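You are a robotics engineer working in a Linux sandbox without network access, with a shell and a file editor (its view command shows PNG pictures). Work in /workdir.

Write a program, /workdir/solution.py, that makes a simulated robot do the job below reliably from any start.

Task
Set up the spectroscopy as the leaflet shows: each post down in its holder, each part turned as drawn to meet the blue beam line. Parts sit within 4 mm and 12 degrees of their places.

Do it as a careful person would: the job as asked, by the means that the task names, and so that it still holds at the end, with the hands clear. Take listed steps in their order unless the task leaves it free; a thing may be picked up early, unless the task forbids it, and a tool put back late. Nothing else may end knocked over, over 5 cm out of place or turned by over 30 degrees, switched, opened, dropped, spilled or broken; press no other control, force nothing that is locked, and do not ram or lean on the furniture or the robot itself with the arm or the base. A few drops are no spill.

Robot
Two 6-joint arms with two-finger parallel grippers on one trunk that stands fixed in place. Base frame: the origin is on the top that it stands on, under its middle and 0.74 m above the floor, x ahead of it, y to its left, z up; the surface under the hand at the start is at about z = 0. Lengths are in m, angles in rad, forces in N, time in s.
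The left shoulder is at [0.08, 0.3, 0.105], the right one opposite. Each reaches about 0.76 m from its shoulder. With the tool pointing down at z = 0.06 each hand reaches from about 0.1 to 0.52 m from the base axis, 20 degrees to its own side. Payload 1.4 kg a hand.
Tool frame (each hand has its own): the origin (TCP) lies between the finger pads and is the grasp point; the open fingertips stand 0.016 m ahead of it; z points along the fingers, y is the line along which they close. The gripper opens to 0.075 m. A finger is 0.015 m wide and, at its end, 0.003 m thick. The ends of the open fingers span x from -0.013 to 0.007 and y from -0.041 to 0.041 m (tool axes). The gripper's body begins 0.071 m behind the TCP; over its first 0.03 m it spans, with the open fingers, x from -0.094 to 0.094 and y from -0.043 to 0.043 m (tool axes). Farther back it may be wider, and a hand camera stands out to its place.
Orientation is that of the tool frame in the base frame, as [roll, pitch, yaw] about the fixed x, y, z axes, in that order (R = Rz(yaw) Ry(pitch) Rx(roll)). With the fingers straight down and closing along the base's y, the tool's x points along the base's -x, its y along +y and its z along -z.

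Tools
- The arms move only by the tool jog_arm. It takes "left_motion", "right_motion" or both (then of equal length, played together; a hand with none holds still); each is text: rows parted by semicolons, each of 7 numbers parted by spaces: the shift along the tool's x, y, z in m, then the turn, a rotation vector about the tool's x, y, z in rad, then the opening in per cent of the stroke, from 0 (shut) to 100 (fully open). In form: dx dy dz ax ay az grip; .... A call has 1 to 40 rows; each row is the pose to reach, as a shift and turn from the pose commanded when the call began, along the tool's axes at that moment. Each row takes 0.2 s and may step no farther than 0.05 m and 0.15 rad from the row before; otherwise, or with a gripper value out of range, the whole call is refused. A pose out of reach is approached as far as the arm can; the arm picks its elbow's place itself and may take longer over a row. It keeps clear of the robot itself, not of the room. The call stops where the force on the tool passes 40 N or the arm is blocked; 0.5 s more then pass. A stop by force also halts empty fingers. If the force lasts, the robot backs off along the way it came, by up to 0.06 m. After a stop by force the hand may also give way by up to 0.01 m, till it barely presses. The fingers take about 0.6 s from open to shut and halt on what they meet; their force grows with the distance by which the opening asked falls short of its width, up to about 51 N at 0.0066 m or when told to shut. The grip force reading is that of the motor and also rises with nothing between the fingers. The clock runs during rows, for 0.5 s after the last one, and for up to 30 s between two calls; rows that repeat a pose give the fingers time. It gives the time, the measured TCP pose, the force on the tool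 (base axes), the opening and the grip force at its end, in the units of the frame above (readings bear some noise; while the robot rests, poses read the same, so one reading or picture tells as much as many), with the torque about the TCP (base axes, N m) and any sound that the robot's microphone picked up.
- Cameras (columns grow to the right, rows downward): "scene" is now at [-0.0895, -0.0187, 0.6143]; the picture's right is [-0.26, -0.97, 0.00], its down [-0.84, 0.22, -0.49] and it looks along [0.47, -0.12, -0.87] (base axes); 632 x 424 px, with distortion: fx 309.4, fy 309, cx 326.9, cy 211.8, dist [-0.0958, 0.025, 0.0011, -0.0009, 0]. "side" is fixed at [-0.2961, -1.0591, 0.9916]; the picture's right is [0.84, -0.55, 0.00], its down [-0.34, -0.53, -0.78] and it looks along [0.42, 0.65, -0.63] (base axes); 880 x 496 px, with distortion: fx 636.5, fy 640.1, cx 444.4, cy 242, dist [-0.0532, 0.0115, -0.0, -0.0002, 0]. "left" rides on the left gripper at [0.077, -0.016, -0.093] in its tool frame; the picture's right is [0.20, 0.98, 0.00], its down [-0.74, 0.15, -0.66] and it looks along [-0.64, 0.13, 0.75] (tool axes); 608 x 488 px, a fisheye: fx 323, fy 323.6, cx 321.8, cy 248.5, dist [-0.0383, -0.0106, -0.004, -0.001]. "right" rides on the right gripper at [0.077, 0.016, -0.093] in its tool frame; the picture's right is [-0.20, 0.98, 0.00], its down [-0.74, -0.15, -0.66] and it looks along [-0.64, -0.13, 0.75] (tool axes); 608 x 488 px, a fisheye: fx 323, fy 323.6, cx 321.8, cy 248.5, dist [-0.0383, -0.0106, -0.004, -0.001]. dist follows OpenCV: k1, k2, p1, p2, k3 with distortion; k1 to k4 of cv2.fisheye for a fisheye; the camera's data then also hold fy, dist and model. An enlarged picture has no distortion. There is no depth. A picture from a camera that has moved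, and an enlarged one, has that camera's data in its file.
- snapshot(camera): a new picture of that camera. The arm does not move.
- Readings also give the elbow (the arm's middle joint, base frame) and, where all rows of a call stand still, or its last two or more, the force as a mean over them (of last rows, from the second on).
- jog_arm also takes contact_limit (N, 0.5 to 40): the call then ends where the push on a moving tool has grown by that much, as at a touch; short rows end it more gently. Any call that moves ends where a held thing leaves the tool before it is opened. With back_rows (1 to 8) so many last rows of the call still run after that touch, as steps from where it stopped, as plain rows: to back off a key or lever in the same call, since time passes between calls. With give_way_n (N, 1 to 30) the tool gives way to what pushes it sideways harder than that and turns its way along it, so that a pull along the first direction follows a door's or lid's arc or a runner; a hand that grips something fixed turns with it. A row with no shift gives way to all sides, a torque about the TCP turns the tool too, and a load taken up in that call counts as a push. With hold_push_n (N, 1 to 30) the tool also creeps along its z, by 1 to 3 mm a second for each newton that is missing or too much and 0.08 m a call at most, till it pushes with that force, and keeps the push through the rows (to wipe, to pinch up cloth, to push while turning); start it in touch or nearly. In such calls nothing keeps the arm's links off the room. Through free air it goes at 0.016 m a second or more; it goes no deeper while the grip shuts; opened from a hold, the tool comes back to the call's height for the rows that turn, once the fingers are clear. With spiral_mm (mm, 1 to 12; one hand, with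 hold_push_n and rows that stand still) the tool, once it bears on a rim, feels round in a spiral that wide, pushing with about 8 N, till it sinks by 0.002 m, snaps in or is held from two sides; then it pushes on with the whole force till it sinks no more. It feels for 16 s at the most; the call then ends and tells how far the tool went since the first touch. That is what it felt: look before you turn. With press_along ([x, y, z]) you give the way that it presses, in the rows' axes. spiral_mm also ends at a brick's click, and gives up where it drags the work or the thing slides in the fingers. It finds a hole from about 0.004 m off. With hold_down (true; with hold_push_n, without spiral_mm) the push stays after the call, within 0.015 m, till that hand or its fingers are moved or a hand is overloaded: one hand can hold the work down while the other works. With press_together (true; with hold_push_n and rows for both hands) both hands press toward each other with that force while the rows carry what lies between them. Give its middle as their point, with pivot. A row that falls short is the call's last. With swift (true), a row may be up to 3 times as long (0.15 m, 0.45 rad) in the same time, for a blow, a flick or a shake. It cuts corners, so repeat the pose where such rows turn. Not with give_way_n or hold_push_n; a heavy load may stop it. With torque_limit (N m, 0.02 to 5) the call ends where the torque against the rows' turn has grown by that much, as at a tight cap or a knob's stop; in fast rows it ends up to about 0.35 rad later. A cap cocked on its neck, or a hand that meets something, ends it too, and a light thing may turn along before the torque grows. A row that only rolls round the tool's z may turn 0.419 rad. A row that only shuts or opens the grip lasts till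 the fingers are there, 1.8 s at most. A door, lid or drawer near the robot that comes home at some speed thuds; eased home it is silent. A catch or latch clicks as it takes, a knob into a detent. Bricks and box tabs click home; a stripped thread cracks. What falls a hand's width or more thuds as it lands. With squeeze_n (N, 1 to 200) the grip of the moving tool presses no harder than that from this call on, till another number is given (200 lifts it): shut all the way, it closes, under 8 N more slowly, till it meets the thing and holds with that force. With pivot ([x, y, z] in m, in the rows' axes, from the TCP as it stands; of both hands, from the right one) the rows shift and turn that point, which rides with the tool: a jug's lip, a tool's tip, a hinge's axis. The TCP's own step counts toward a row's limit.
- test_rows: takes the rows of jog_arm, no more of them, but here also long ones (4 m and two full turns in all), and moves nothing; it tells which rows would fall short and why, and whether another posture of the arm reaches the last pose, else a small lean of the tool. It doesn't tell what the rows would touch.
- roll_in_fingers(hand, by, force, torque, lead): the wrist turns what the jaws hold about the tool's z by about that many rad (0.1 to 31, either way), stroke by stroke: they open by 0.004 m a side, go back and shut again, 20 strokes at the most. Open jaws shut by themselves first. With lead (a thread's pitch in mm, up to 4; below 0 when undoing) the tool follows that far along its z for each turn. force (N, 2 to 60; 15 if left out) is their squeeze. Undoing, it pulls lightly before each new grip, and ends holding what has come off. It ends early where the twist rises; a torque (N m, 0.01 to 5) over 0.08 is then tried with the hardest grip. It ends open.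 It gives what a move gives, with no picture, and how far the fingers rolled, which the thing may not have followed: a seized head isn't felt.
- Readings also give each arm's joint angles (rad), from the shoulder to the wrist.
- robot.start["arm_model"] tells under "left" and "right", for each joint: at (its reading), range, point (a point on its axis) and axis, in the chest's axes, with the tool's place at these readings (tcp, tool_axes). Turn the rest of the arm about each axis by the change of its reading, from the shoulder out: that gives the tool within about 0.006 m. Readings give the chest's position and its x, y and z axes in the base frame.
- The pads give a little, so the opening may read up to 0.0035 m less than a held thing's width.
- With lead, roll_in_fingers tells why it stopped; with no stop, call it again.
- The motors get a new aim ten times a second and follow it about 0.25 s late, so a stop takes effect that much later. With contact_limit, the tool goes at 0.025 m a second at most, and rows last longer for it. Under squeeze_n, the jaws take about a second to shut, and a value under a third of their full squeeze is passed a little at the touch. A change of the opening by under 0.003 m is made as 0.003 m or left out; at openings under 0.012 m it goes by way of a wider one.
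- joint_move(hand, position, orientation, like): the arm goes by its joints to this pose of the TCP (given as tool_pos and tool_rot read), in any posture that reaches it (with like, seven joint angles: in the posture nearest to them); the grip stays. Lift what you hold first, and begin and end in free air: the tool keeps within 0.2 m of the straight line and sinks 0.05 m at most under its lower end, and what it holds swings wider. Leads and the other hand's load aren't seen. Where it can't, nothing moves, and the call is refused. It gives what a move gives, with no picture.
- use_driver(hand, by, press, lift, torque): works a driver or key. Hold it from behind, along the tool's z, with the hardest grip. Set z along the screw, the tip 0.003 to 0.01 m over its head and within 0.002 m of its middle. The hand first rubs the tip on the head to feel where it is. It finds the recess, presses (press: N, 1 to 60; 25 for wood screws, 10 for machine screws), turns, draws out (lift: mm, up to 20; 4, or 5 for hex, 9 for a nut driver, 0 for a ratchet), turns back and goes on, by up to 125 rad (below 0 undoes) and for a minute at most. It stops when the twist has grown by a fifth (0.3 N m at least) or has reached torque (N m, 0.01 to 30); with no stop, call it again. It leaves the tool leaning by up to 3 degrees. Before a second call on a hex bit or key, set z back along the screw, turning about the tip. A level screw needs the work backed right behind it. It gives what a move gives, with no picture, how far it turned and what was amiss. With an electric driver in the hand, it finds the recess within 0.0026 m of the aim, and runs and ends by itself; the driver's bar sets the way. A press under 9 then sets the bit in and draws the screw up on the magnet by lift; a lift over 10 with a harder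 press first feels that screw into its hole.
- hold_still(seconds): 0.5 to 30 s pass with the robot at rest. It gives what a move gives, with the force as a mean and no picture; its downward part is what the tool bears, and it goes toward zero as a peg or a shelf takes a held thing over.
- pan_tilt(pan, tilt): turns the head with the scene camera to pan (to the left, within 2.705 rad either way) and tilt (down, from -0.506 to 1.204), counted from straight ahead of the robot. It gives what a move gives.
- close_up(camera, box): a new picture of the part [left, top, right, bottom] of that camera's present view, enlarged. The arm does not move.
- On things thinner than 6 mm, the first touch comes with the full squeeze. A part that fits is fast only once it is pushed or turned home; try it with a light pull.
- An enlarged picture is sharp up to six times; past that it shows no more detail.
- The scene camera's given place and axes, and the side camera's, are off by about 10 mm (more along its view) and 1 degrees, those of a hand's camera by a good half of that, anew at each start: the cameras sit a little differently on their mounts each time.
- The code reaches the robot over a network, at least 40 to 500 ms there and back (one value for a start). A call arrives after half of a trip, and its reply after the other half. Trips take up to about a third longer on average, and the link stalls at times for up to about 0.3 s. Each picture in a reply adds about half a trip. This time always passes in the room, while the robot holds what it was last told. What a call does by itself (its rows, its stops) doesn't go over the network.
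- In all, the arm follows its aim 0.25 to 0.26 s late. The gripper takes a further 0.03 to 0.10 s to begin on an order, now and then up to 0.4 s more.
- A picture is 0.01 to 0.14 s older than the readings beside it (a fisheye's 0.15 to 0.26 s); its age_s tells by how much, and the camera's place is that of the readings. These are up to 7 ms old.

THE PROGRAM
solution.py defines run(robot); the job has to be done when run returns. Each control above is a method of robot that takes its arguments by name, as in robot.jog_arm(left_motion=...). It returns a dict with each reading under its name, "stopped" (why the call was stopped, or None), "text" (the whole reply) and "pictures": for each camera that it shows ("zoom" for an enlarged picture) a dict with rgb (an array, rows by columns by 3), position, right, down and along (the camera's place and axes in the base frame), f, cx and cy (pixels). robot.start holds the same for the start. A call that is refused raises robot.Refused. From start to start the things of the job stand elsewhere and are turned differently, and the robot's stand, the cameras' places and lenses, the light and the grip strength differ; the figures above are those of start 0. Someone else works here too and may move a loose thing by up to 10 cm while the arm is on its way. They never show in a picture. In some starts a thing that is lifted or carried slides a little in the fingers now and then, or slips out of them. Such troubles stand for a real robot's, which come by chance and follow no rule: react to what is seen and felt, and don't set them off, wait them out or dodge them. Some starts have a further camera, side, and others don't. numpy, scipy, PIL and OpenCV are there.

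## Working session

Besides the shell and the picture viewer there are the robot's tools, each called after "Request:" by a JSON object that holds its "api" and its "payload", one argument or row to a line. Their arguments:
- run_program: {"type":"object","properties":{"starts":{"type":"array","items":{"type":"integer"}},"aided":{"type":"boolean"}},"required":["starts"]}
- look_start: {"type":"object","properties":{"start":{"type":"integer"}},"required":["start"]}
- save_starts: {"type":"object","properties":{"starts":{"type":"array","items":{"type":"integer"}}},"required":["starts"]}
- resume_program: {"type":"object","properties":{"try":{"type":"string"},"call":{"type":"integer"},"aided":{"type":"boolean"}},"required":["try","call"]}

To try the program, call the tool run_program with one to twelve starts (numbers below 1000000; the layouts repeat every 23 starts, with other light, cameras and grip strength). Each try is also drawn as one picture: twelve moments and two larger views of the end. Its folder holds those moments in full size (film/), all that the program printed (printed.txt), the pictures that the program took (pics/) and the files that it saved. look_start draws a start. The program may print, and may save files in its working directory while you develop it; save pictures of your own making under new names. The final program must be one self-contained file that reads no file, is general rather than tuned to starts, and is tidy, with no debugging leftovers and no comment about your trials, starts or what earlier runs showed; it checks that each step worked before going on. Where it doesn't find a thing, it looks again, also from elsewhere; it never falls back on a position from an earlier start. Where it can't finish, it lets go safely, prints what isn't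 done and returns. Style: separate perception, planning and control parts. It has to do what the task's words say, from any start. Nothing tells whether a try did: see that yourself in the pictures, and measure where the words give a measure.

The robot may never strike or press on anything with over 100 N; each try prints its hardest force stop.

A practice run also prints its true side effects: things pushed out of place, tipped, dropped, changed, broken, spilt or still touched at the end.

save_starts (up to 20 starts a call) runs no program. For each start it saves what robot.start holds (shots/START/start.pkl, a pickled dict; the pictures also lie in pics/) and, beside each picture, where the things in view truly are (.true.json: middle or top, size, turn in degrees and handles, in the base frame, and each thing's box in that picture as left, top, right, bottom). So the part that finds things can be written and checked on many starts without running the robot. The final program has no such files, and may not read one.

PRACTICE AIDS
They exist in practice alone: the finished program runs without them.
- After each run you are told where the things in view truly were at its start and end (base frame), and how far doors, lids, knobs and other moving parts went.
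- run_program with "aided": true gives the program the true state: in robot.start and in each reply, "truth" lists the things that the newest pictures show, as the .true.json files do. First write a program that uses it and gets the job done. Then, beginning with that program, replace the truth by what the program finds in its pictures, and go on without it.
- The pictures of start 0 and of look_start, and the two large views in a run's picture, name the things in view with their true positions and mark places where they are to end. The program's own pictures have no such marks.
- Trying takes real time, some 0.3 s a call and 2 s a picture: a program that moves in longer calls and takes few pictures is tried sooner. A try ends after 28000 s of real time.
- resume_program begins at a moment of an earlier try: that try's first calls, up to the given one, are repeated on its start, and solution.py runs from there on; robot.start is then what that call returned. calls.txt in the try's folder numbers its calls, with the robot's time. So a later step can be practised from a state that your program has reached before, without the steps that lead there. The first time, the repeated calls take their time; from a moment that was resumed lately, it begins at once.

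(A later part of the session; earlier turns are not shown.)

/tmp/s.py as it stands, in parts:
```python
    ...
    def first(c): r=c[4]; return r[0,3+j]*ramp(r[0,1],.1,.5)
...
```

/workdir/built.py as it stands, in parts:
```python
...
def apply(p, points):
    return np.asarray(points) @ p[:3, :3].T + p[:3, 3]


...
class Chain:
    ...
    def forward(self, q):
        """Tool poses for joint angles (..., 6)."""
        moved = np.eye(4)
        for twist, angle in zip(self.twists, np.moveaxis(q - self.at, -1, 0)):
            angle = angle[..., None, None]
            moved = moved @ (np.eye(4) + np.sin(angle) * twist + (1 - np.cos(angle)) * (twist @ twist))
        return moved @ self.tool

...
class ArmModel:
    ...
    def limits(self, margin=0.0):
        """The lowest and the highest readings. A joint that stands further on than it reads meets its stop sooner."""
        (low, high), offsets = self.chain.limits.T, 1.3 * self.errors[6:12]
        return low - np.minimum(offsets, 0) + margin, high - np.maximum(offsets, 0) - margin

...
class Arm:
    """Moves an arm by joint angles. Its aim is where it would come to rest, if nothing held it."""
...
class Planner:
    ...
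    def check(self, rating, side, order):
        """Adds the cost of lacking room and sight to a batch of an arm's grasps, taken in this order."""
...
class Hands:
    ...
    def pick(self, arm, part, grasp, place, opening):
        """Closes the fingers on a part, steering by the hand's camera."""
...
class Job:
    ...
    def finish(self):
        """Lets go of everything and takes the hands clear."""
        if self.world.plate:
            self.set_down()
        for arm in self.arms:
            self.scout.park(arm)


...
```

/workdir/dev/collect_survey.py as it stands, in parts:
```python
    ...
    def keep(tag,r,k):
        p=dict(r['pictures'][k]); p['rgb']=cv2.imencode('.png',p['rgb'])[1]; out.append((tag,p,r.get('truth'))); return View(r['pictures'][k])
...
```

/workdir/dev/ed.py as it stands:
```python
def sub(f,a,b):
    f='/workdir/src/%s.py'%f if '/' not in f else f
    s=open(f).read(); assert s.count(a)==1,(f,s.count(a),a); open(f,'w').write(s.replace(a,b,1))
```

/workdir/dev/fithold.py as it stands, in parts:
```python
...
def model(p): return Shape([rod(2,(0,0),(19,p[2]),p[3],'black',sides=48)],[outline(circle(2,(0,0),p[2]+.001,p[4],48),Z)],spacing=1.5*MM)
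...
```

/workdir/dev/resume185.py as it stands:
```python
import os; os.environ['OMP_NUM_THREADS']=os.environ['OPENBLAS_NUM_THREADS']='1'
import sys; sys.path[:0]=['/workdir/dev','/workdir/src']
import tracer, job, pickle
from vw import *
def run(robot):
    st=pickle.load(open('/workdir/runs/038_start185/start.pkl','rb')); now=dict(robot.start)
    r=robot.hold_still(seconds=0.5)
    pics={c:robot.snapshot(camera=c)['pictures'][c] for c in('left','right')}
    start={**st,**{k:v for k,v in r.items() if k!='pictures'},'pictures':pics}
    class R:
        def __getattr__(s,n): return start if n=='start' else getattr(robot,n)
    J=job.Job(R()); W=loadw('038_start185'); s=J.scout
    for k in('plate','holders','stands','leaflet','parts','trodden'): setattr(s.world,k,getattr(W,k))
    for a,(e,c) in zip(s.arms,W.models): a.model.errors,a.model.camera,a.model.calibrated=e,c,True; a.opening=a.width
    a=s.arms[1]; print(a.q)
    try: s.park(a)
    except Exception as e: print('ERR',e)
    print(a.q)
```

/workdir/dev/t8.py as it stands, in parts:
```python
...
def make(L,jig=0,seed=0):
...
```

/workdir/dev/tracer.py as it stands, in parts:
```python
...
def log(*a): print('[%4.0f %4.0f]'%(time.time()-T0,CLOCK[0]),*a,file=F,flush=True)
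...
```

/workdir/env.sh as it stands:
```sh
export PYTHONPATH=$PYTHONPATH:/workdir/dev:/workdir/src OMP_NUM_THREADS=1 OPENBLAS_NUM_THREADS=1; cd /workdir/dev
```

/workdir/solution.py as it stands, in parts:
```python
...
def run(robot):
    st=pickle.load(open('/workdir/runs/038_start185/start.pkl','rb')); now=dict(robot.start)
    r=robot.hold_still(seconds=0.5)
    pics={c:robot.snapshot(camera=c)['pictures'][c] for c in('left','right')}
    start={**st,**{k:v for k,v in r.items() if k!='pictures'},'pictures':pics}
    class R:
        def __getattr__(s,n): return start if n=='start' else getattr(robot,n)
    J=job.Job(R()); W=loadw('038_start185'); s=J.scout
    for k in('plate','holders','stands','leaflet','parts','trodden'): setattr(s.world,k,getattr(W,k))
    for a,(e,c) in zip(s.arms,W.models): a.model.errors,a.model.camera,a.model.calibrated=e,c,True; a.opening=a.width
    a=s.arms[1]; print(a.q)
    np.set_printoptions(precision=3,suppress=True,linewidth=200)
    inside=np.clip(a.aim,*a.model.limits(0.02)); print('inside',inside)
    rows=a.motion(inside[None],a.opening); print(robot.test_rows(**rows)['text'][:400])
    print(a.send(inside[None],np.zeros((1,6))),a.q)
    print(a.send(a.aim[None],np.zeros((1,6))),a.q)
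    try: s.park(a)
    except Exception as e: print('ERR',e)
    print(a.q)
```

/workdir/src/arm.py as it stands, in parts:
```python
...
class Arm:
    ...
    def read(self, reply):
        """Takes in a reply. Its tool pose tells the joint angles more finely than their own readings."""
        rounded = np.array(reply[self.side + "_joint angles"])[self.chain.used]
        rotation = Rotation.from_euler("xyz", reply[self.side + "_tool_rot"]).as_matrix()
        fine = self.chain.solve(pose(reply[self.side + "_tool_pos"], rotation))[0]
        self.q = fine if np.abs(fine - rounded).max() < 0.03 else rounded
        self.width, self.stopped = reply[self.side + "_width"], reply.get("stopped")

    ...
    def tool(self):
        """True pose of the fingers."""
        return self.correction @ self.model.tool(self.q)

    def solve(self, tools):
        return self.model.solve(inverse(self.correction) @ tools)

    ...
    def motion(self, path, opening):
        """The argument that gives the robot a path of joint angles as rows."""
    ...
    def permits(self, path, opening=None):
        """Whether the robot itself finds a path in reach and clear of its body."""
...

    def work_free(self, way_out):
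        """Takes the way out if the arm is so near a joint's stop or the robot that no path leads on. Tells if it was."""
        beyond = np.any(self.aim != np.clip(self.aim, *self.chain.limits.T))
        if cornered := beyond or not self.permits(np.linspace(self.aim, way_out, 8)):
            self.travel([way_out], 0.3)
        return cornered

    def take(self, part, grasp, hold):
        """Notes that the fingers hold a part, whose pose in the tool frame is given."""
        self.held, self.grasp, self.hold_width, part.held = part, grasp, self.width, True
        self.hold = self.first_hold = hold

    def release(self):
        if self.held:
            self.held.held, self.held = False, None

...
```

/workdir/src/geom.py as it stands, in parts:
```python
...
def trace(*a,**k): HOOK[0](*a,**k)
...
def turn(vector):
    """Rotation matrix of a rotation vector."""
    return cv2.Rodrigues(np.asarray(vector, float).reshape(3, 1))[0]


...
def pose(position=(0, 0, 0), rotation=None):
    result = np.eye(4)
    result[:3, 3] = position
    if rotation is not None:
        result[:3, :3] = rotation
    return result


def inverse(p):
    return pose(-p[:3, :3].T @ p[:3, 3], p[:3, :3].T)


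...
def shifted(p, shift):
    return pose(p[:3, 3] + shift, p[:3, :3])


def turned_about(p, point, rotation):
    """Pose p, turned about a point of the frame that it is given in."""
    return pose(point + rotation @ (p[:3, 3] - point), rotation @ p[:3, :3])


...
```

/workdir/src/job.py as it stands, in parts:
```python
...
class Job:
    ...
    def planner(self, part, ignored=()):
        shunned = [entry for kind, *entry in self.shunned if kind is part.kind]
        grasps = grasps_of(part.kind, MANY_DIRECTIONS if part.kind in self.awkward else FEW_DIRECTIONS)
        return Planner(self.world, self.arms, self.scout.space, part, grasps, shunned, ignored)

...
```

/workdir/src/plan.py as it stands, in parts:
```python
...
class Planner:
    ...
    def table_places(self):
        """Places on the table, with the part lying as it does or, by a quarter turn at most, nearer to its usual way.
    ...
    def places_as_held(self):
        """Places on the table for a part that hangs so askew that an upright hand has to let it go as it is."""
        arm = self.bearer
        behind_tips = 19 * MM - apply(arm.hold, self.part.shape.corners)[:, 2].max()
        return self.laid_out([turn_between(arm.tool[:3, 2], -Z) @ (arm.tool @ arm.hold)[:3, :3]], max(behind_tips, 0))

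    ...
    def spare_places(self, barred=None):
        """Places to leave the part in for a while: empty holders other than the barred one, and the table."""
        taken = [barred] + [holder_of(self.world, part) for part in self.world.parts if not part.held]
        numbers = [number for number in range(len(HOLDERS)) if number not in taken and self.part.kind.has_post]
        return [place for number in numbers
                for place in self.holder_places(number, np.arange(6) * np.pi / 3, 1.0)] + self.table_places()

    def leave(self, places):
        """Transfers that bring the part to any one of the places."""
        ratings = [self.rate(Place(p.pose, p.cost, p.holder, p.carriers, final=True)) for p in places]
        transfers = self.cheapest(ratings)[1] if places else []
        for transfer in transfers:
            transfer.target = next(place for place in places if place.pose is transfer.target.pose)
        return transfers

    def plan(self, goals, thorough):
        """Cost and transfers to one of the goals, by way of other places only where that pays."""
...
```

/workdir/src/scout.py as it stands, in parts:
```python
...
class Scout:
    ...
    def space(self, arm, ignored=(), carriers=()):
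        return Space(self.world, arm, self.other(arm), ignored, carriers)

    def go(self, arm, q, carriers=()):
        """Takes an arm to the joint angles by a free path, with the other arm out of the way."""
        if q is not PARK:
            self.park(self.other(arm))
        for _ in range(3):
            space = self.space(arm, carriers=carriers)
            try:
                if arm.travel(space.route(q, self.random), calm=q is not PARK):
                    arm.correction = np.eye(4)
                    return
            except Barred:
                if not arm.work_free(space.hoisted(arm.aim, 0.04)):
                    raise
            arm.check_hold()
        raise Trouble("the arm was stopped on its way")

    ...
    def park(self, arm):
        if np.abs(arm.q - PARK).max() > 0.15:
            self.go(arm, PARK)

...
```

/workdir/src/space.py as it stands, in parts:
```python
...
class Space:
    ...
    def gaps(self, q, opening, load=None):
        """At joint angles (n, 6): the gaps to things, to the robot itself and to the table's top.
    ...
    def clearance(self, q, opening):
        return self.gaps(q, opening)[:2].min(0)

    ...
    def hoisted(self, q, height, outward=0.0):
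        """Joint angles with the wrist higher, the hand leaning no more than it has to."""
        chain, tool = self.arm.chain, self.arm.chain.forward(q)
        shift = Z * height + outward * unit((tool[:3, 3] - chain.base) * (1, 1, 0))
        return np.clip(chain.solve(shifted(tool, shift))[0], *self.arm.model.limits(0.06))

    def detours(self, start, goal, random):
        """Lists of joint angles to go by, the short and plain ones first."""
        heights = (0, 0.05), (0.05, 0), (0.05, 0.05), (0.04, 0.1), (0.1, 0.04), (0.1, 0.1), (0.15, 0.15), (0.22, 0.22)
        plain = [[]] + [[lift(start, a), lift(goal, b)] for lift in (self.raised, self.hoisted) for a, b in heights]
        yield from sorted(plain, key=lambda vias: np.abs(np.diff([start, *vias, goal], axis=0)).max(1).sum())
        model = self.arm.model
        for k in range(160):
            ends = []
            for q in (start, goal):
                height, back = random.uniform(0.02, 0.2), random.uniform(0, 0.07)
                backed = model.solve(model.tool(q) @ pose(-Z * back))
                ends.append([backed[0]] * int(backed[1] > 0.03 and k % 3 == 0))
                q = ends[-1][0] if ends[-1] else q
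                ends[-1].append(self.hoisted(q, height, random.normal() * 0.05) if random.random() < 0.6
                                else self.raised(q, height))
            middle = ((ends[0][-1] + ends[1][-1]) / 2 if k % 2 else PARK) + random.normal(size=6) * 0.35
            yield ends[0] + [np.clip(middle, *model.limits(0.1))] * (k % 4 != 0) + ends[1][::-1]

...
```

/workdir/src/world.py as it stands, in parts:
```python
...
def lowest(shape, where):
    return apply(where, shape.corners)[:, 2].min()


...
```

```bash
cd /workdir; . ./env.sh; python - <<'E'
s=open('resume185.py').read()
s=s[:s.index("    try: s.park(a)")]+'''    np.set_printoptions(precision=3,suppress=True,linewidth=200)
    sp=s.space(a); print('tool',a.tool[:3,3],a.tool[:3,2],'gaps',sp.gaps(a.q[None],a.width).ravel())
    lim=a.model.limits(0.02)
    opts={'hoist2':sp.hoisted(a.aim,.02),'hoist4':sp.hoisted(a.aim,.04),'hoist8':sp.hoisted(a.aim,.08),'hoist4out':sp.hoisted(a.aim,.04,.03),'raise.1':np.clip(a.aim-np.eye(6)[1]*.1,*lim),'raise.3':np.clip(a.aim-np.eye(6)[1]*.3,*lim),'raise.1same':a.aim-np.eye(6)[1]*.1,'elbow':np.clip(a.aim-np.eye(6)[2]*.1,*lim)}
    for k,q in opts.items():
        print(k,q,gap(a.chain.forward(q),a.chain.forward(a.aim)),(a.chain.forward(q)-a.chain.forward(a.aim))[:3,3],robot.test_rows(**a.motion(q[None],a.opening))['text'][:170])
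    for k in('hoist4','hoist8','raise.3'):
        q=opts[k]; T=a.chain.forward(q); like=np.zeros(7); like[a.chain.used]=q
        try:
            r=robot.joint_move(hand='right',position=T[:3,3].tolist(),orientation=Rotation.from_matrix(T[:3,:3]).as_euler('xyz').tolist(),like=like.tolist()); a.read(r); print(k,'joint_move',r['text'][:300],a.q); a.aim=q; a.lead=np.zeros(6); break
        except robot.Refused as e: print(k,'refused',e)
    try: s.park(a)
    except Exception as e: print('ERR',e)
    print(a.q)
'''
open('../solution.py','w').write(s)
E
```

```text
(no output)
```

Request:
{"api": "resume_program", "payload": {
  "try": "038_start185",
  "call": 447
}}

```text
start 185: the program ran to its end; ended at 906 s after 19 calls; force stops 0; side effects: none; picture: runs/041_start185/film.png
truly, at the start (base frame, m): spectroscopy breadboard middle [0.303, 0.034, 0.028], turned 177.0 degrees; cell cradle middle [0.158, 0.448, 0.036], turned -17.0 degrees; red mirror middle [0.35, 0.203, 0.022], turned 142.0 degrees; cube table middle [0.536, 0.419, 0.035], turned 62.0 degrees; red mirror middle [0.449, -0.363, 0.022], turned -18.0 degrees; green detector middle [0.252, -0.123, 0.053], turned -144.0 degrees; blue collimator middle [0.208, 0.35, 0.046], turned 20.0 degrees; gold waveplate middle [0.558, 0.323, 0.048], turned -81.0 degrees; black iris middle [0.28, -0.295, 0.051], turned 28.0 degrees; red mirror middle [0.562, -0.204, 0.022], turned 152.0 degrees; polarising cube middle [0.156, -0.284, 0.01], turned 45.0 degrees; vapour cell middle [0.128, -0.198, 0.013], turned 163.0 degrees; heater jacket middle [0.347, -0.377, 0.016], turned -122.0 degrees; optics stand middle [0.375, 0.335, 0.013], turned -90.0 degrees; optics stand middle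 [0.423, -0.203, 0.013], turned -89.0 degrees; cell rest middle [0.29, -0.225, 0.007], turned -90.0 degrees
truly, at the end (base frame, m): spectroscopy breadboard middle [0.303, 0.034, 0.028], turned 177.0 degrees; cell cradle middle [0.341, -0.04, 0.061], turned -3.0 degrees; red mirror middle [0.173, -0.051, 0.074], turned 131.0 degrees; cube table middle [0.257, -0.035, 0.061], turned 86.0 degrees; red mirror middle [0.432, -0.045, 0.074], turned -92.0 degrees; green detector middle [0.261, 0.034, 0.078], turned -3.0 degrees; blue collimator middle [0.208, 0.35, 0.046], turned 20.0 degrees; gold waveplate middle [0.558, 0.323, 0.048], turned -81.0 degrees; black iris middle [0.28, -0.295, 0.051], turned 28.0 degrees; red mirror middle [0.562, -0.204, 0.022], turned 152.0 degrees; polarising cube middle [0.116, -0.306, 0.01], turned -158.0 degrees; vapour cell middle [0.128, -0.198, 0.013], turned 163.0 degrees; heater jacket middle [0.347, -0.377, 0.016], turned -122.0 degrees; optics stand middle [0.375, 0.335, 0.013], turned -90.0 degrees
r); short by 0.031 m and 0.209 rad; another posture of the arm reaches the last pose)
hoist4 [-0.484  0.459  2.136  1.476  1.218  0.169] (0.031678619988583775, 0.29197282030362665) [ 0.018 -0.01  -0.024] right hand would fall short: row 1 (row 1: joint 4 at its end (1 is at the shoulder); short by 0.031 m and 0.279 rad; another posture of the arm reaches the last pose)
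hoist8 [-0.484  0.356  2.086  1.476  1.218  0.169] (0.0409458218706177, 0.4445201695593415) [ 0.034 -0.018 -0.015] right hand would fall short: row 1 (row 1: joint 4 at its end (1 is at the shoulder); short by 0.041 m and 0.436 rad; another posture of the arm reaches the last pose)
hoist4out [-0.418  0.527  2.018  1.476  1.157  0.193] (0.06092574194464949, 0.3327198503108846) [ 0.052 -0.005 -0.031] right hand would fall short: row 1 (row 1: joint 4 at its end (1 is at the shoulder); short by 0.061 m and 0.332 rad; another posture of the arm reaches the last pose)
raise.1 [-0.484  0.481  2.16   1.516  1.218  0.169] (0.018915142889625397, 0.20609142306100933) [ 0.008 -0.004 -0.017] right hand would fall short: row 1 (row 1: joint 4 at its end (1 is at the shoulder); short by 0.019 m and 0.209 rad; another posture of the arm reaches the last pose)
raise.3 [-0.484  0.281  2.16   1.516  1.218  0.169] (0.014606150601828329, 0.4060914230607802) [ 0.013 -0.007 -0.001] right hand would fall short: row 1 (row 1: joint 4 at its end (1 is at the shoulder); short by 0.015 m and 0.419 rad; another posture of the arm reaches the last pose)
raise.1same [-0.484  0.481  2.16   1.622  1.218  0.169] (0.006954486186490772, 0.09999999999988556) [ 0.001 -0.001  0.007] right hand would fall short: row 1 (row 1: joint 4 at its end (1 is at the shoulder); short by 0.007 m and 0.105 rad; no clear posture reaches the last pose from here; it
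elbow [-0.484  0.581  2.06   1.516  1.218  0.169] (0.04372690927109123, 0.20609142306097117) [ 0.028 -0.015 -0.03 ] right hand would fall short: row 1 (row 1: joint 4 at its end (1 is at the shoulder); short by 0.044 m and 0.209 rad; another posture of the arm reaches the last pose)
hoist4 joint_move time: 893.8
left_tool_pos: [0.3087, 0.3452, 0.4497]
left_tool_rot: [1.586, 0.271, 1.583]
left_force: [0.6, -0.6, -0.1]
left_moment: [-0.03, 0.01, -0.01]
left_width: 0.0626
left_grasp_force: 0.0
left_joint angles: [-0.014, -0.806, 0.0, 1.838, 0.553, 1.566, -1.3]
left_elbow: [-0.1108, 0.2979, 0.2881]
 [-0.482  0.473  2.137  1.489  1.219  0.169]
[ 0.016 -0.806  1.845  0.558  1.588 -1.294]
```

```bash
cd /workdir; . ./env.sh; python - <<'E'
from ed import sub
s=open('/workdir/src/arm.py').read()
a=s[s.index("    def work_free("):s.index("    def take(self, part, grasp, hold):")]
sub('arm',a,'''    def work_free(self, ways_out):
        """Where no row leads on, as from a joint that was pushed past its range, leaves by the joints. Tells if it did."""
        if any(self.permits(np.linspace(self.aim, q, 8)) for q in ways_out):
            return False
        tool, like = self.chain.forward(ways_out[0]), np.zeros(7)
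        like[self.chain.used], angles = ways_out[0], Rotation.from_matrix(tool[:3, :3]).as_euler("xyz")
        try:
            self.read(self.robot.joint_move(hand=self.side, position=tool[:3, 3].tolist(), orientation=angles.tolist(),
                                            like=like.tolist()))
        except self.robot.Refused:
            return False
        self.aim, self.lead = self.q if self.stopped else ways_out[0], np.zeros(6)
        trace('worked free', self.aim, self.q)
        return True

''')
sub('space','''    def detours(self, start, goal, random):
''','''    def ways_out(self):
        """Joint angles a little above the present ones, those with the most room on the way first."""
        arm = self.arm
        options = [np.clip(lift(arm.aim, height), *arm.model.limits(0.06))
                   for lift in (self.raised, self.hoisted) for height in (0.04, 0.08, 0.12)]
        return sorted(options, key=lambda q: -self.clearance(np.linspace(arm.aim, q, 6), arm.width).sum())

    def detours(self, start, goal, random):
''')
sub('scout','arm.work_free(space.hoisted(arm.aim, 0.04))','arm.work_free(space.ways_out())')
E
cp resume185.py ../solution.py
```

```text
(no output)
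```

Request:
{"api": "resume_program", "payload": {
  "try": "038_start185",
  "call": 447
}}

```text
start 185: the program ran to its end; ended at 927 s after 61 calls; force stops 0; side effects: none; picture: runs/042_start185/film.png
truly, at the start (base frame, m): spectroscopy breadboard middle [0.303, 0.034, 0.028], turned 177.0 degrees; cell cradle middle [0.158, 0.448, 0.036], turned -17.0 degrees; red mirror middle [0.35, 0.203, 0.022], turned 142.0 degrees; cube table middle [0.536, 0.419, 0.035], turned 62.0 degrees; red mirror middle [0.449, -0.363, 0.022], turned -18.0 degrees; green detector middle [0.252, -0.123, 0.053], turned -144.0 degrees; blue collimator middle [0.208, 0.35, 0.046], turned 20.0 degrees; gold waveplate middle [0.558, 0.323, 0.048], turned -81.0 degrees; black iris middle [0.28, -0.295, 0.051], turned 28.0 degrees; red mirror middle [0.562, -0.204, 0.022], turned 152.0 degrees; polarising cube middle [0.156, -0.284, 0.01], turned 45.0 degrees; vapour cell middle [0.128, -0.198, 0.013], turned 163.0 degrees; heater jacket middle [0.347, -0.377, 0.016], turned -122.0 degrees; optics stand middle [0.375, 0.335, 0.013], turned -90.0 degrees; optics stand middle [0.423, -0.203, 0.013], turned -89.0 degrees; cell rest middle [0.29, -0.225, 0.007], turned -90.0 degrees
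truly, at the end (base frame, m): spectroscopy breadboard middle [0.303, 0.034, 0.028], turned 177.0 degrees; cell cradle middle [0.341, -0.04, 0.061], turned -3.0 degrees; red mirror middle [0.173, -0.051, 0.074], turned 131.0 degrees; cube table middle [0.257, -0.035, 0.061], turned 86.0 degrees; red mirror middle [0.432, -0.045, 0.074], turned -92.0 degrees; green detector middle [0.261, 0.034, 0.078], turned -3.0 degrees; blue collimator middle [0.208, 0.35, 0.046], turned 20.0 degrees; gold waveplate middle [0.558, 0.323, 0.048], turned -81.0 degrees; black iris middle [0.28, -0.295, 0.051], turned 28.0 degrees; red mirror middle [0.562, -0.204, 0.022], turned 152.0 degrees; polarising cube middle [0.116, -0.306, 0.01], turned -158.0 degrees; vapour cell middle [0.128, -0.198, 0.013], turned 163.0 degrees; heater jacket middle [0.347, -0.377, 0.016], turned -122.0 degrees; optics stand middle [0.375, 0.335, 0.013], turned -90.0 degrees
[-0.48  0.58  2.16  1.62  1.22  0.17]
[ 0.   -0.81  1.85  0.56  1.57 -1.3 ]
```

```bash
cd /workdir; cp built_034.py solution.py; . ./env.sh; grep -v refused ../runs/042_start185/log.txt | cut -c1-200; cat t8.py | head -40
```

```text
[  27    0]    route 176 lack 12.1
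[  29    0] worked free [-0.48  0.1   2.16  1.48  1.22  0.17] [-0.48  0.12  2.15  1.49  1.22  0.17]
[  30    0]    route 20 lack 1.3
[  33  925]    mv r 30 d 465.9 err [-4.76 -0.52  6.3 ] [ 0.11 -0.86  0.23] F [ 0.1 -2.6  3.8] w 29.6   
[  34  927]    mv r 7 d 95.0 err [-2.89  0.08  0.59] [ 0.13 -0.06 -0.07] F [0.  0.4 2.8] w 29.6   
"""offline test of the job's planning on the surveyed worlds: python t8.py [layouts]; env JIG (mm of random shift), SEED, SHOW (cost), WHY"""
from rp import *
import job, scout as sc
from job import *
def nm(W,t): return t.kind.name if t.kind else 'plate' if t is W.plate else 'holder' if t in W.holders else 'stand' if t in W.stands else 'leaflet' if t in W.leaflet else 'foot'
def describe(t):
    T=t.target; return '%s%s w%d/%d lean %d/%d %s'%(t.arm.side[0].upper(),'~' if t.swing is not None else '',t.grasp.width*1e3,t.openings[0]*1e3,*(np.degrees(np.arccos(-(p.pose@t.grasp.tool)[2,2])) for p in(t.source,T)),'goal' if T.final else 'H%d'%T.holder if T.holder is not None else 'table')
def culprit(W,sp,q,opening):
    all_=sp.things; sp.things=[]; g=sp.gaps(q,opening).min(1); out=[(g[0],'bounds/table'),(g[1],'self')]
    for t in all_:
        sp.things=[t]; c=sp.gaps(q,opening)[0].min()
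        if c<g[0]-1e-6: out.append((c,nm(W,t)))
    sp.things=all_; return ' '.join('%s %.0f'%(n,c*1e3) for c,n in sorted(out)[:3] if c<.012)
def why(J,p,place,top=3):
    rows=[]; W=J.world
    for a in J.arms:
        sp=J.scout.space(a,[p],place.carriers)
        for g in grasps_of(p.kind,24)[::1+len(grasps_of(p.kind,24))//500]:
            T=place.pose@g.tool; q,m=a.model.solve(np.array([T,T@pose(-Z*BACK),shifted(T,Z*place.lift)]))
            if m.min()>-0.15 and T[2,2]<0.1:
                c=sp.clearance(q,g.width+.008); rows.append((min(c.min()/.003,1+(m.min()-.03)/.03),a,g,T,q,m,c,sp))
    for _,a,g,T,q,m,c,sp in sorted(rows,key=lambda r:-r[0])[:top]: print('      ',a.side,int(g.width*1e3),T[:3,2],'m',m,'c',(c*1e3).round(),culprit(W,sp,q,g.width+.008))
def make(L,jig=0,seed=0):
    arms,W=world_of(folder(L)); rng=np.random.default_rng(seed*100+L)
    M=pose((*rng.normal(size=2)*jig*MM,0),turn(Z*rng.normal()*jig*0.002))
    W.put_board(M@W.board)
    for t in W.stands+W.leaflet+W.parts: t.pose=M@t.pose
    for a in arms: a.permits=lambda *x,**k:True; a.model.calibrated=True
    S=Scout.__new__(Scout); S.arms,S.world,S.random=arms,W,np.random.default_rng(1); S.survey=S.review=S.look_again=lambda *a:None
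    sc.Scout,keep=(lambda r:S),job.Scout; job.Scout=sc.Scout; J=Job(None); job.Scout=sc.Scout=keep
    return J
def play(L,jig=0,seed=0):
    J=make(L,jig,seed); W=J.world; out=[]; t0=time.process_time(); n=[0]; order=[]; show=float(os.environ.get('SHOW',99))
    def carry_out(part,t):
        n[0]+=1; part.pose=t.target.pose; order.append(part.kind.name[:4]+('' if t.target.final else '~' if t.swing is not None else '*'))
        if t.cost>show: out.append('   %s %.1f %s'%(part.kind.name,t.cost,describe(t)))
    def hook(tag,*a):
        if tag=='plan' and (os.environ.get('PL') or 'room' in a[0]): out.append('   PLAN %s %.1f %s'%(a[0],a[1][0],', '.join(map(describe,a[1][2]))))
    HOOK[0]=hook
    J.hands.carry_out=carry_out; J.run()
```

```bash
cd /workdir; . ./env.sh; cat > t22.py <<'E'
"""offline: can a part that hangs askew in the fingers be set down?"""
from t8 import *
for L in (1,7):
    J=make(L); W=J.world
    for p in list(W.parts):
        cost,_,ts=J.plan(next(n for n in STEPS if STEPS[n][0] is p.kind))
        ts=J.planner(p).leave(J.planner(p).table_places())
        if not ts: print(L,p.kind.name,'no pick'); continue
        t=ts[0]; arm=t.arm; keep=p.pose; res=[]
        for ang,drop in ((0,0),(.8,0),(-.8,0),(.4,.012),(-.4,.02)):
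            arm.q=arm.aim=arm.solve(pose(Z*.08)@keep@t.grasp.tool)[0]; arm.width=t.grasp.width; arm.opening=0
            hold=shifted(turned_about(inverse(t.grasp.tool),PAD,turn(Y*ang)),Z*drop); arm.take(p,t.grasp,hold); p.pose=arm.tool@hold
            P=J.planner(p); a=P.leave(P.spare_places()); b=P.leave(P.places_as_held())
            res.append('%s/%s'%('%.0f'%a[0].cost if a else '-','%.0f z%.0f'%(b[0].cost,lowest(p.shape,b[0].target.pose)*1e3) if b else '-'))
            arm.release()
        p.pose=keep; arm.q=arm.aim=PARK
        print(L,'%-11s'%p.kind.name,' | '.join(res),flush=True)
E
timeout 560 python t22.py
```

```text
1 cube table  2/0 z0 | 0/1 z0 | 0/0 z0 | 0/0 z0 | 1/0 z0
1 detector    1/0 z0 | 2/0 z0 | 1/0 z0 | 1/0 z0 | 2/1 z0
1 waveplate   1/0 z0 | 23/0 z0 | 0/0 z0 | 3/0 z0 | 0/1 z0
1 collimator  1/0 z0 | 2/0 z0 | 1/0 z0 | 1/0 z0 | 0/1 z0Traceback (most recent call last):
  File "/workdir/dev/t22.py", line 6, in <module>
    cost,_,ts=J.plan(next(n for n in STEPS if STEPS[n][0] is p.kind))
              ~~~~~~^^^^^^^^^^^^^^^^^^^^^^^^^^^^^^^^^^^^^^^^^^^^^^^^^
  File "/workdir/src/job.py", line 47, in plan
    cost, transfers = planner.plan(goals, thorough)
                      ~~~~~~~~~~~~^^^^^^^^^^^^^^^^^
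  File "/workdir/src/plan.py", line 307, in plan
    if not self.is_free(goals[0], MM):
                        ~~~~~^^^
IndexError: list index out of range
```

```bash
cd /workdir; . ./env.sh; sed -i '/cost,_,ts=J.plan/d' t22.py; timeout 570 python t22.py
```

```text
1 cube table  2/0 z0 | 0/1 z0 | 0/0 z0 | 0/0 z0 | 1/0 z0
1 detector    1/0 z0 | 2/0 z0 | 1/0 z0 | 1/0 z0 | 2/1 z0
1 waveplate   1/0 z0 | 23/0 z0 | 0/0 z0 | 3/0 z0 | 0/1 z0
1 collimator  1/0 z0 | 2/0 z0 | 1/0 z0 | 1/0 z0 | 0/1 z0
1 jacket      0/1 z0 | 2/0 z0 | 2/0 z0 | 1/0 z0 | 1/0 z0
1 cradle      1/0 z0 | 0/0 z0 | 2/0 z0 | 0/0 z0 | 0/0 z0
1 iris        0/0 z0 | 2/0 z0 | 1/0 z0 | 1/1 z0 | 0/1 z0
1 cube        2/0 z0 | 0/0 z0 | -/0 z0 | 0/0 z0 | -/0 z0
1 mirror      0/0 z0 | 4/0 z0 | 10/0 z0 | 1/0 z0 | 0/0 z0
1 cell        0/0 z0 | 6/0 z0 | 2/0 z0 | 1/0 z0 | 1/0 z0
1 mirror      0/1 z0 | 1/0 z0 | 4/2 z0 | 1/0 z0 | 1/0 z0
1 mirror      1/0 z0 | 2/0 z0 | 0/0 z0 | 2/0 z0 | 0/0 z0
7 mirror      0/0 z0 | 3/0 z0 | 1/0 z0 | 3/0 z0 | 0/0 z0
7 mirror      0/0 z0 | 4/0 z0 | 0/0 z0 | 1/0 z0 | 3/0 z0
7 detector    4/0 z0 | 0/0 z0 | 0/0 z0 | 0/0 z0 | 2/0 z0
7 waveplate   3/0 z0 | 3/0 z0 | 0/0 z0 | 0/0 z0 | 2/0 z0
7 collimator  1/0 z0 | 2/0 z0 | 1/0 z0 | 1/0 z0 | 0/0 z0
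7 cell        0/0 z0 | 6/0 z0 | 2/0 z0 | 1/0 z0 | 2/0 z0
7 jacket      0/0 z0 | 2/0 z0 | 2/0 z0 | 1/0 z0 | 2/0 z0
7 cradle      2/0 z0 | 0/0 z0 | 0/0 z0 | 0/0 z0 | 1/0 z0
7 iris        2/0 z0 | 0/0 z0 | 1/0 z0 | 0/0 z0 | 1/0 z0
7 cube no pick
7 mirror      0/0 z0 | 2/0 z0 | 3/0 z0 | 1/0 z0 | 2/0 z0
7 cube table  3/0 z0 | 0/0 z0 | 2/0 z0 | 1/0 z0 | 0/0 z0
```

```bash
cd /workdir; . ./env.sh; cat > wrapper_inject.py <<'E'
import os; os.environ['OMP_NUM_THREADS']=os.environ['OPENBLAS_NUM_THREADS']='1'
import sys; sys.path[:0]=['/workdir/dev','/workdir/src']
import tracer, job, builtins, arm as A
def inject():
    st=dict(part=None,picks=0,checks=0,blind=False,cube=0); check,fit,pick=A.Arm.check_hold,A.fit_slid,job.Hands.pick
    def picking(self,*a): pick(self,*a); st['picks']+=1; st['checks']=0
    def checking(self):
        if self.held:
            st['checks']+=1; n=st['picks']; cube=self.held.kind.name=='cube' and not st['cube']
            if (n%3==1 or cube) and st['checks']==(1 if n%6==4 and not cube else 2):
                st['blind']='askew' if cube else n%9==4; st['cube']+=cube; self.stopped='the held thing left the tool'; tracer.log('INJECT',n,st['blind'])
        check(self)
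    def fitting(*a):
        s,w=fit(*a); blind,st['blind']=st['blind'],False
        if blind=='askew': return 0.5,A.turned_about(a[2],A.apply(a[3],A.PAD),A.turn(a[3][:3,1]*-0.8))
        return (0.1,A.shifted(a[2],-A.Z*0.012)) if blind else (s,w)
    A.Arm.check_hold,A.fit_slid,job.Hands.pick=checking,fitting,picking
def run(robot):
    inject()
    job.print=lambda *a:(builtins.print(*a),tracer.log('PRINT',*a))
    tracer.pickle.dump({k:v for k,v in robot.start.items() if k!='pictures'},open('start.pkl','wb'))
    try: job.run(robot)
    finally: tracer.finish()
E
python build.py; cd ..; awk 'length>120' built.py | head; wc built.py; cp -r src src_bak16; cp dev/wrapper_inject.py solution.py
```

```text
3083 lines
long 1769 123 """Where no row leads on, as from a joint that was pushed pa
long 2248 121 poses = [pose(spot - rotation @ shape.middle * (1, 1, 0) + Z
long 2251 121 places = [Place(where, 1.5 + kind.has_post * (10.0 if where[
unused local open_maps _version
        """Where no row leads on, as from a joint that was pushed past its range, leaves by the joints. Tells if it did."""
        poses = [pose(spot - rotation @ shape.middle * (1, 1, 0) + Z * (height - lowest(shape, pose(rotation=rotation))),
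        places = [Place(where, 1.5 + kind.has_post * (10.0 if where[2, 2] > 0.9 else 4.5 * standing)) for where in poses]
  3082  20565 167601 built.py
```

Request:
{"api": "run_program", "payload": {
  "starts": [185,142,153,176]
}}

```text
start 185: the program ran to its end; ended at 1788 s after 879 calls; force stops 0; side effects: none; picture: runs/043_start185/film.png
truly, at the start (base frame, m): spectroscopy breadboard middle [0.303, 0.034, 0.028], turned 177.0 degrees; cell cradle middle [0.158, 0.448, 0.036], turned -17.0 degrees; red mirror middle [0.35, 0.203, 0.022], turned 142.0 degrees; cube table middle [0.536, 0.419, 0.035], turned 62.0 degrees; red mirror middle [0.449, -0.363, 0.022], turned -18.0 degrees; green detector middle [0.252, -0.123, 0.053], turned -144.0 degrees; blue collimator middle [0.208, 0.35, 0.046], turned 20.0 degrees; gold waveplate middle [0.558, 0.323, 0.048], turned -81.0 degrees; black iris middle [0.28, -0.295, 0.051], turned 28.0 degrees; red mirror middle [0.562, -0.204, 0.022], turned 152.0 degrees; polarising cube middle [0.156, -0.284, 0.01], turned 45.0 degrees; vapour cell middle [0.128, -0.198, 0.013], turned 163.0 degrees; heater jacket middle [0.347, -0.377, 0.016], turned -122.0 degrees; optics stand middle [0.375, 0.335, 0.013], turned -90.0 degrees; optics stand middle [0.423, -0.203, 0.013], turned -89.0 degrees; cell rest middle [0.29, -0.225, 0.007], turned -90.0 degrees
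truly, at the end (base frame, m): spectroscopy breadboard middle [0.303, 0.034, 0.028], turned 177.0 degrees; cell cradle middle [0.341, -0.04, 0.061], turned -2.0 degrees; red mirror middle [0.173, -0.051, 0.074], turned 131.0 degrees; cube table middle [0.257, -0.035, 0.061], turned 87.0 degrees; red mirror middle [0.432, -0.045, 0.074], turned -93.0 degrees; green detector middle [0.261, 0.034, 0.078], turned -3.0 degrees; blue collimator middle [0.426, 0.1, 0.072], turned -93.0 degrees; gold waveplate middle [0.345, 0.104, 0.074], turned -94.0 degrees; black iris middle [0.269, 0.108, 0.076], turned 88.0 degrees; red mirror middle [0.183, 0.133, 0.074], turned 42.0 degrees; polarising cube middle [0.257, -0.035, 0.101], turned 177.0 degrees; vapour cell middle [0.341, -0.04, 0.102], turned 178.0 degrees; heater jacket middle [0.341, -0.039, 0.103], turned 178.0 degrees; optics stand middle [0.375, 0.335, 0.013], turned -90.0 degrees
the mirror slid in the fingers
the cube table slid in the fingers
the mirror slid in the fingers
the cube slid in the fingers
the hand was held up on its way to the cell
the cell slid in the fingers
the mirror slid in the fingers
the cube lies differently than planned for
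the iris slid in the fingers
All parts are set up.

start 142: the program ran to its end; ended at 3090 s after 1711 calls; force stops 0; side effects: none; picture: runs/043_start142/film.png
truly, at the start (base frame, m): spectroscopy breadboard middle [0.333, 0.228, 0.028], turned -95.0 degrees; cell cradle middle [0.489, 0.568, 0.036], turned 151.0 degrees; red mirror middle [0.113, 0.521, 0.022], turned -49.0 degrees; cube table middle [0.382, 0.451, 0.035], turned -167.0 degrees; red mirror middle [0.365, 0.024, 0.053], turned 99.0 degrees; green detector middle [0.39, -0.142, 0.053], turned -121.0 degrees; blue collimator middle [0.183, 0.451, 0.046], turned -137.0 degrees; gold waveplate middle [0.291, 0.652, 0.048], turned 9.0 degrees; black iris middle [0.485, 0.187, 0.051], turned -90.0 degrees; red mirror middle [0.131, -0.027, 0.022], turned -119.0 degrees; polarising cube middle [0.167, 0.116, 0.01], turned 15.0 degrees; vapour cell middle [0.527, -0.028, 0.013], turned 72.0 degrees; heater jacket middle [0.425, -0.241, 0.016], turned -96.0 degrees; spectroscopy leaflet middle [0.62, 0.262, 0.133], turned -91.0 degrees; optics stand middle [0.375, 0.535, 0.013], turned -90.0 degrees; optics stand middle [0.407, -0.017, 0.013], turned -90.0 degrees
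truly, at the end (base frame, m): spectroscopy breadboard middle [0.333, 0.228, 0.028], turned -95.0 degrees; cell cradle middle [0.409, 0.263, 0.061], turned -97.0 degrees; red mirror middle [0.413, 0.095, 0.074], turned -141.0 degrees; cube table middle [0.401, 0.179, 0.061], turned 176.0 degrees; red mirror middle [0.417, 0.354, 0.074], turned -6.0 degrees; green detector middle [0.331, 0.186, 0.078], turned 85.0 degrees; blue collimator middle [0.273, 0.353, 0.072], turned -6.0 degrees; gold waveplate middle [0.265, 0.272, 0.074], turned -5.0 degrees; black iris middle [0.258, 0.197, 0.076], turned 175.0 degrees; red mirror middle [0.229, 0.112, 0.074], turned 129.0 degrees; polarising cube middle [0.401, 0.179, 0.101], turned 176.0 degrees; vapour cell middle [0.408, 0.262, 0.102], turned 83.0 degrees; heater jacket middle [0.408, 0.262, 0.103], turned -97.0 degrees; spectroscopy leaflet middle [0.62, 0.262, 0.133], turned -91.0 degrees; optics stand middle [0.375, 0.535, 0.013], turned -90.0 degrees
the mirror slid in the fingers
the mirror lies differently than planned for
the mirror slid in the fingers
the mirror slid in the fingers
the detector slid in the fingers
the cube slipped out of the fingers
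the cell slid in the fingers
the cube slid in the fingers
the cube is not where it was
the arm would come too near the robot at the cube
the cube lies differently than planned for
there is no room for the fingers at the cube
the cube lies differently than planned for
the cube lies differently than planned for
the cube lies differently than planned for
the cube lies differently than planned for
the fingers did not close on the cube as they should
the fingers did not close on the cube as they should
the fingers did not close on the cube as they should
the fingers did not close on the cube as they should
there is no room for the fingers at the cube
the collimator slid in the fingers
Not done: cube

start 153: the program ran to its end; ended at 2195 s after 1192 calls; force stops 0; side effects: none; picture: runs/043_start153/film.png
truly, at the start (base frame, m): spectroscopy breadboard middle [0.307, 0.077, 0.028], turned -91.0 degrees; cell cradle middle [0.451, 0.329, 0.04], turned -89.0 degrees; red mirror middle [0.344, 0.492, 0.022], turned -171.0 degrees; cube table middle [0.472, 0.194, 0.035], turned -92.0 degrees; red mirror middle [0.196, -0.252, 0.022], turned -170.0 degrees; green detector middle [0.204, -0.152, 0.053], turned -100.0 degrees; blue collimator middle [0.621, 0.373, 0.046], turned -49.0 degrees; gold waveplate middle [0.524, 0.332, 0.048], turned 168.0 degrees; black iris middle [0.303, -0.345, 0.051], turned 98.0 degrees; red mirror middle [0.194, -0.385, 0.022], turned 59.0 degrees; polarising cube middle [0.456, -0.078, 0.01], turned -81.0 degrees; vapour cell middle [0.296, -0.217, 0.02], turned -116.0 degrees; heater jacket middle [0.109, -0.127, 0.016], turned 38.0 degrees; optics stand middle [0.371, 0.328, 0.013], turned -89.0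 degrees; optics stand middle [0.408, -0.217, 0.013], turned -90.0 degrees; cell rest middle [0.296, -0.217, 0.007], turned -116.0 degrees
truly, at the end (base frame, m): spectroscopy breadboard middle [0.304, 0.075, 0.028], turned -92.0 degrees; cell cradle middle [0.377, 0.115, 0.061], turned 88.0 degrees; red mirror middle [0.381, 0.206, 0.074], turned -2.0 degrees; cube table middle [0.375, 0.031, 0.061], turned -92.0 degrees; red mirror middle [0.208, -0.046, 0.074], turned 133.0 degrees; green detector middle [0.305, 0.033, 0.078], turned 88.0 degrees; blue collimator middle [0.236, 0.197, 0.072], turned -2.0 degrees; gold waveplate middle [0.234, 0.116, 0.074], turned 178.0 degrees; black iris middle [0.231, 0.04, 0.076], turned 178.0 degrees; red mirror middle [0.391, -0.053, 0.074], turned -137.0 degrees; polarising cube middle [0.375, 0.031, 0.101], turned -92.0 degrees; vapour cell middle [0.377, 0.114, 0.103], turned -92.0 degrees; heater jacket middle [0.377, 0.115, 0.104], turned -92.0 degrees; optics stand middle [0.371, 0.328, 0.013], turned -89.0 degrees
the mirror slid in the fingers
the cradle slid in the fingers
the mirror slid in the fingers
the mirror slid in the fingers
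the mirror is not where it was
the mirror slid in the fingers
the detector slid in the fingers
the cube slid in the fingers
the cube lies differently than planned for
the cube lies differently than planned for
the place is out of reach with the cube as it is held
the cube slid in the fingers
the cell slid in the fingers
the waveplate slid in the fingers
the hand was held up on its way to the collimator
the collimator lies differently than planned for
the collimator slid in the fingers
All parts are set up.

start 176: the program ran to its end; ended at 4460 s after 2431 calls; force stops 0; side effects: none; picture: runs/043_start176/film.png
truly, at the start (base frame, m): spectroscopy breadboard middle [0.307, 0.077, 0.028], turned -91.0 degrees; cell cradle middle [0.451, 0.329, 0.04], turned -89.0 degrees; red mirror middle [0.344, 0.492, 0.022], turned -171.0 degrees; cube table middle [0.472, 0.194, 0.035], turned -92.0 degrees; red mirror middle [0.196, -0.252, 0.022], turned -170.0 degrees; green detector middle [0.204, -0.152, 0.053], turned -100.0 degrees; blue collimator middle [0.621, 0.373, 0.046], turned -49.0 degrees; gold waveplate middle [0.524, 0.332, 0.048], turned 168.0 degrees; black iris middle [0.303, -0.345, 0.051], turned 98.0 degrees; red mirror middle [0.194, -0.385, 0.022], turned 59.0 degrees; polarising cube middle [0.456, -0.078, 0.01], turned -81.0 degrees; vapour cell middle [0.296, -0.217, 0.02], turned -116.0 degrees; heater jacket middle [0.109, -0.127, 0.016], turned 38.0 degrees; optics stand middle [0.371, 0.328, 0.013], turned -89.0 degrees; optics stand middle [0.408, -0.217, 0.013], turned -90.0 degrees; cell rest middle [0.296, -0.217, 0.007], turned -116.0 degrees
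truly, at the end (base frame, m): spectroscopy breadboard middle [0.307, 0.077, 0.028], turned -91.0 degrees; cell cradle middle [0.38, 0.118, 0.061], turned 88.0 degrees; red mirror middle [0.381, 0.209, 0.074], turned -1.0 degrees; cube table middle [0.379, 0.034, 0.061], turned -92.0 degrees; red mirror middle [0.397, -0.049, 0.074], turned -136.0 degrees; green detector middle [0.309, 0.035, 0.078], turned 89.0 degrees; blue collimator middle [0.237, 0.197, 0.072], turned -2.0 degrees; gold waveplate middle [0.236, 0.116, 0.074], turned 179.0 degrees; black iris middle [0.235, 0.04, 0.076], turned 179.0 degrees; red mirror middle [0.213, -0.046, 0.074], turned 134.0 degrees; polarising cube middle [0.377, 0.032, 0.106], turned -154.0 degrees; vapour cell middle [0.379, 0.118, 0.102], turned -91.0 degrees; heater jacket middle [0.38, 0.118, 0.103], turned -91.0 degrees; optics stand middle [0.371, 0.328, 0.013], turned -89.0 degrees
the mirror lies differently than planned for
the mirror slid in the fingers
the cradle slid in the fingers
the mirror slid in the fingers
the mirror slid in the fingers
the detector slid in the fingers
the cube slid in the fingers
the arm can't follow the line
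the cube slid in the fingers
the cube slipped out of the fingers
the cube lies differently than planned for
the cube slid in the fingers
the cube slipped out of the fingers
the cube lies differently than planned for
the cube slid in the fingers
the cube is not where it was
the cube is not where it was
there is no room for the fingers at the cube
there is no room for the fingers at the cube
the collimator slid in the fingers
the waveplate slid in the fingers
the fingers did not close on the cube as they should
the arm would come too near the robot at the cube
there is no room for the fingers at the cube
the cube is not where it was
the cube is not where it was
the cube is not where it was
the mirror slid in the fingers
the mirror is not where it was
there is no room for the fingers at the cube
the fingers did not close on the cube as they should
there is no room for the fingers at the cube
Not done: cube
```

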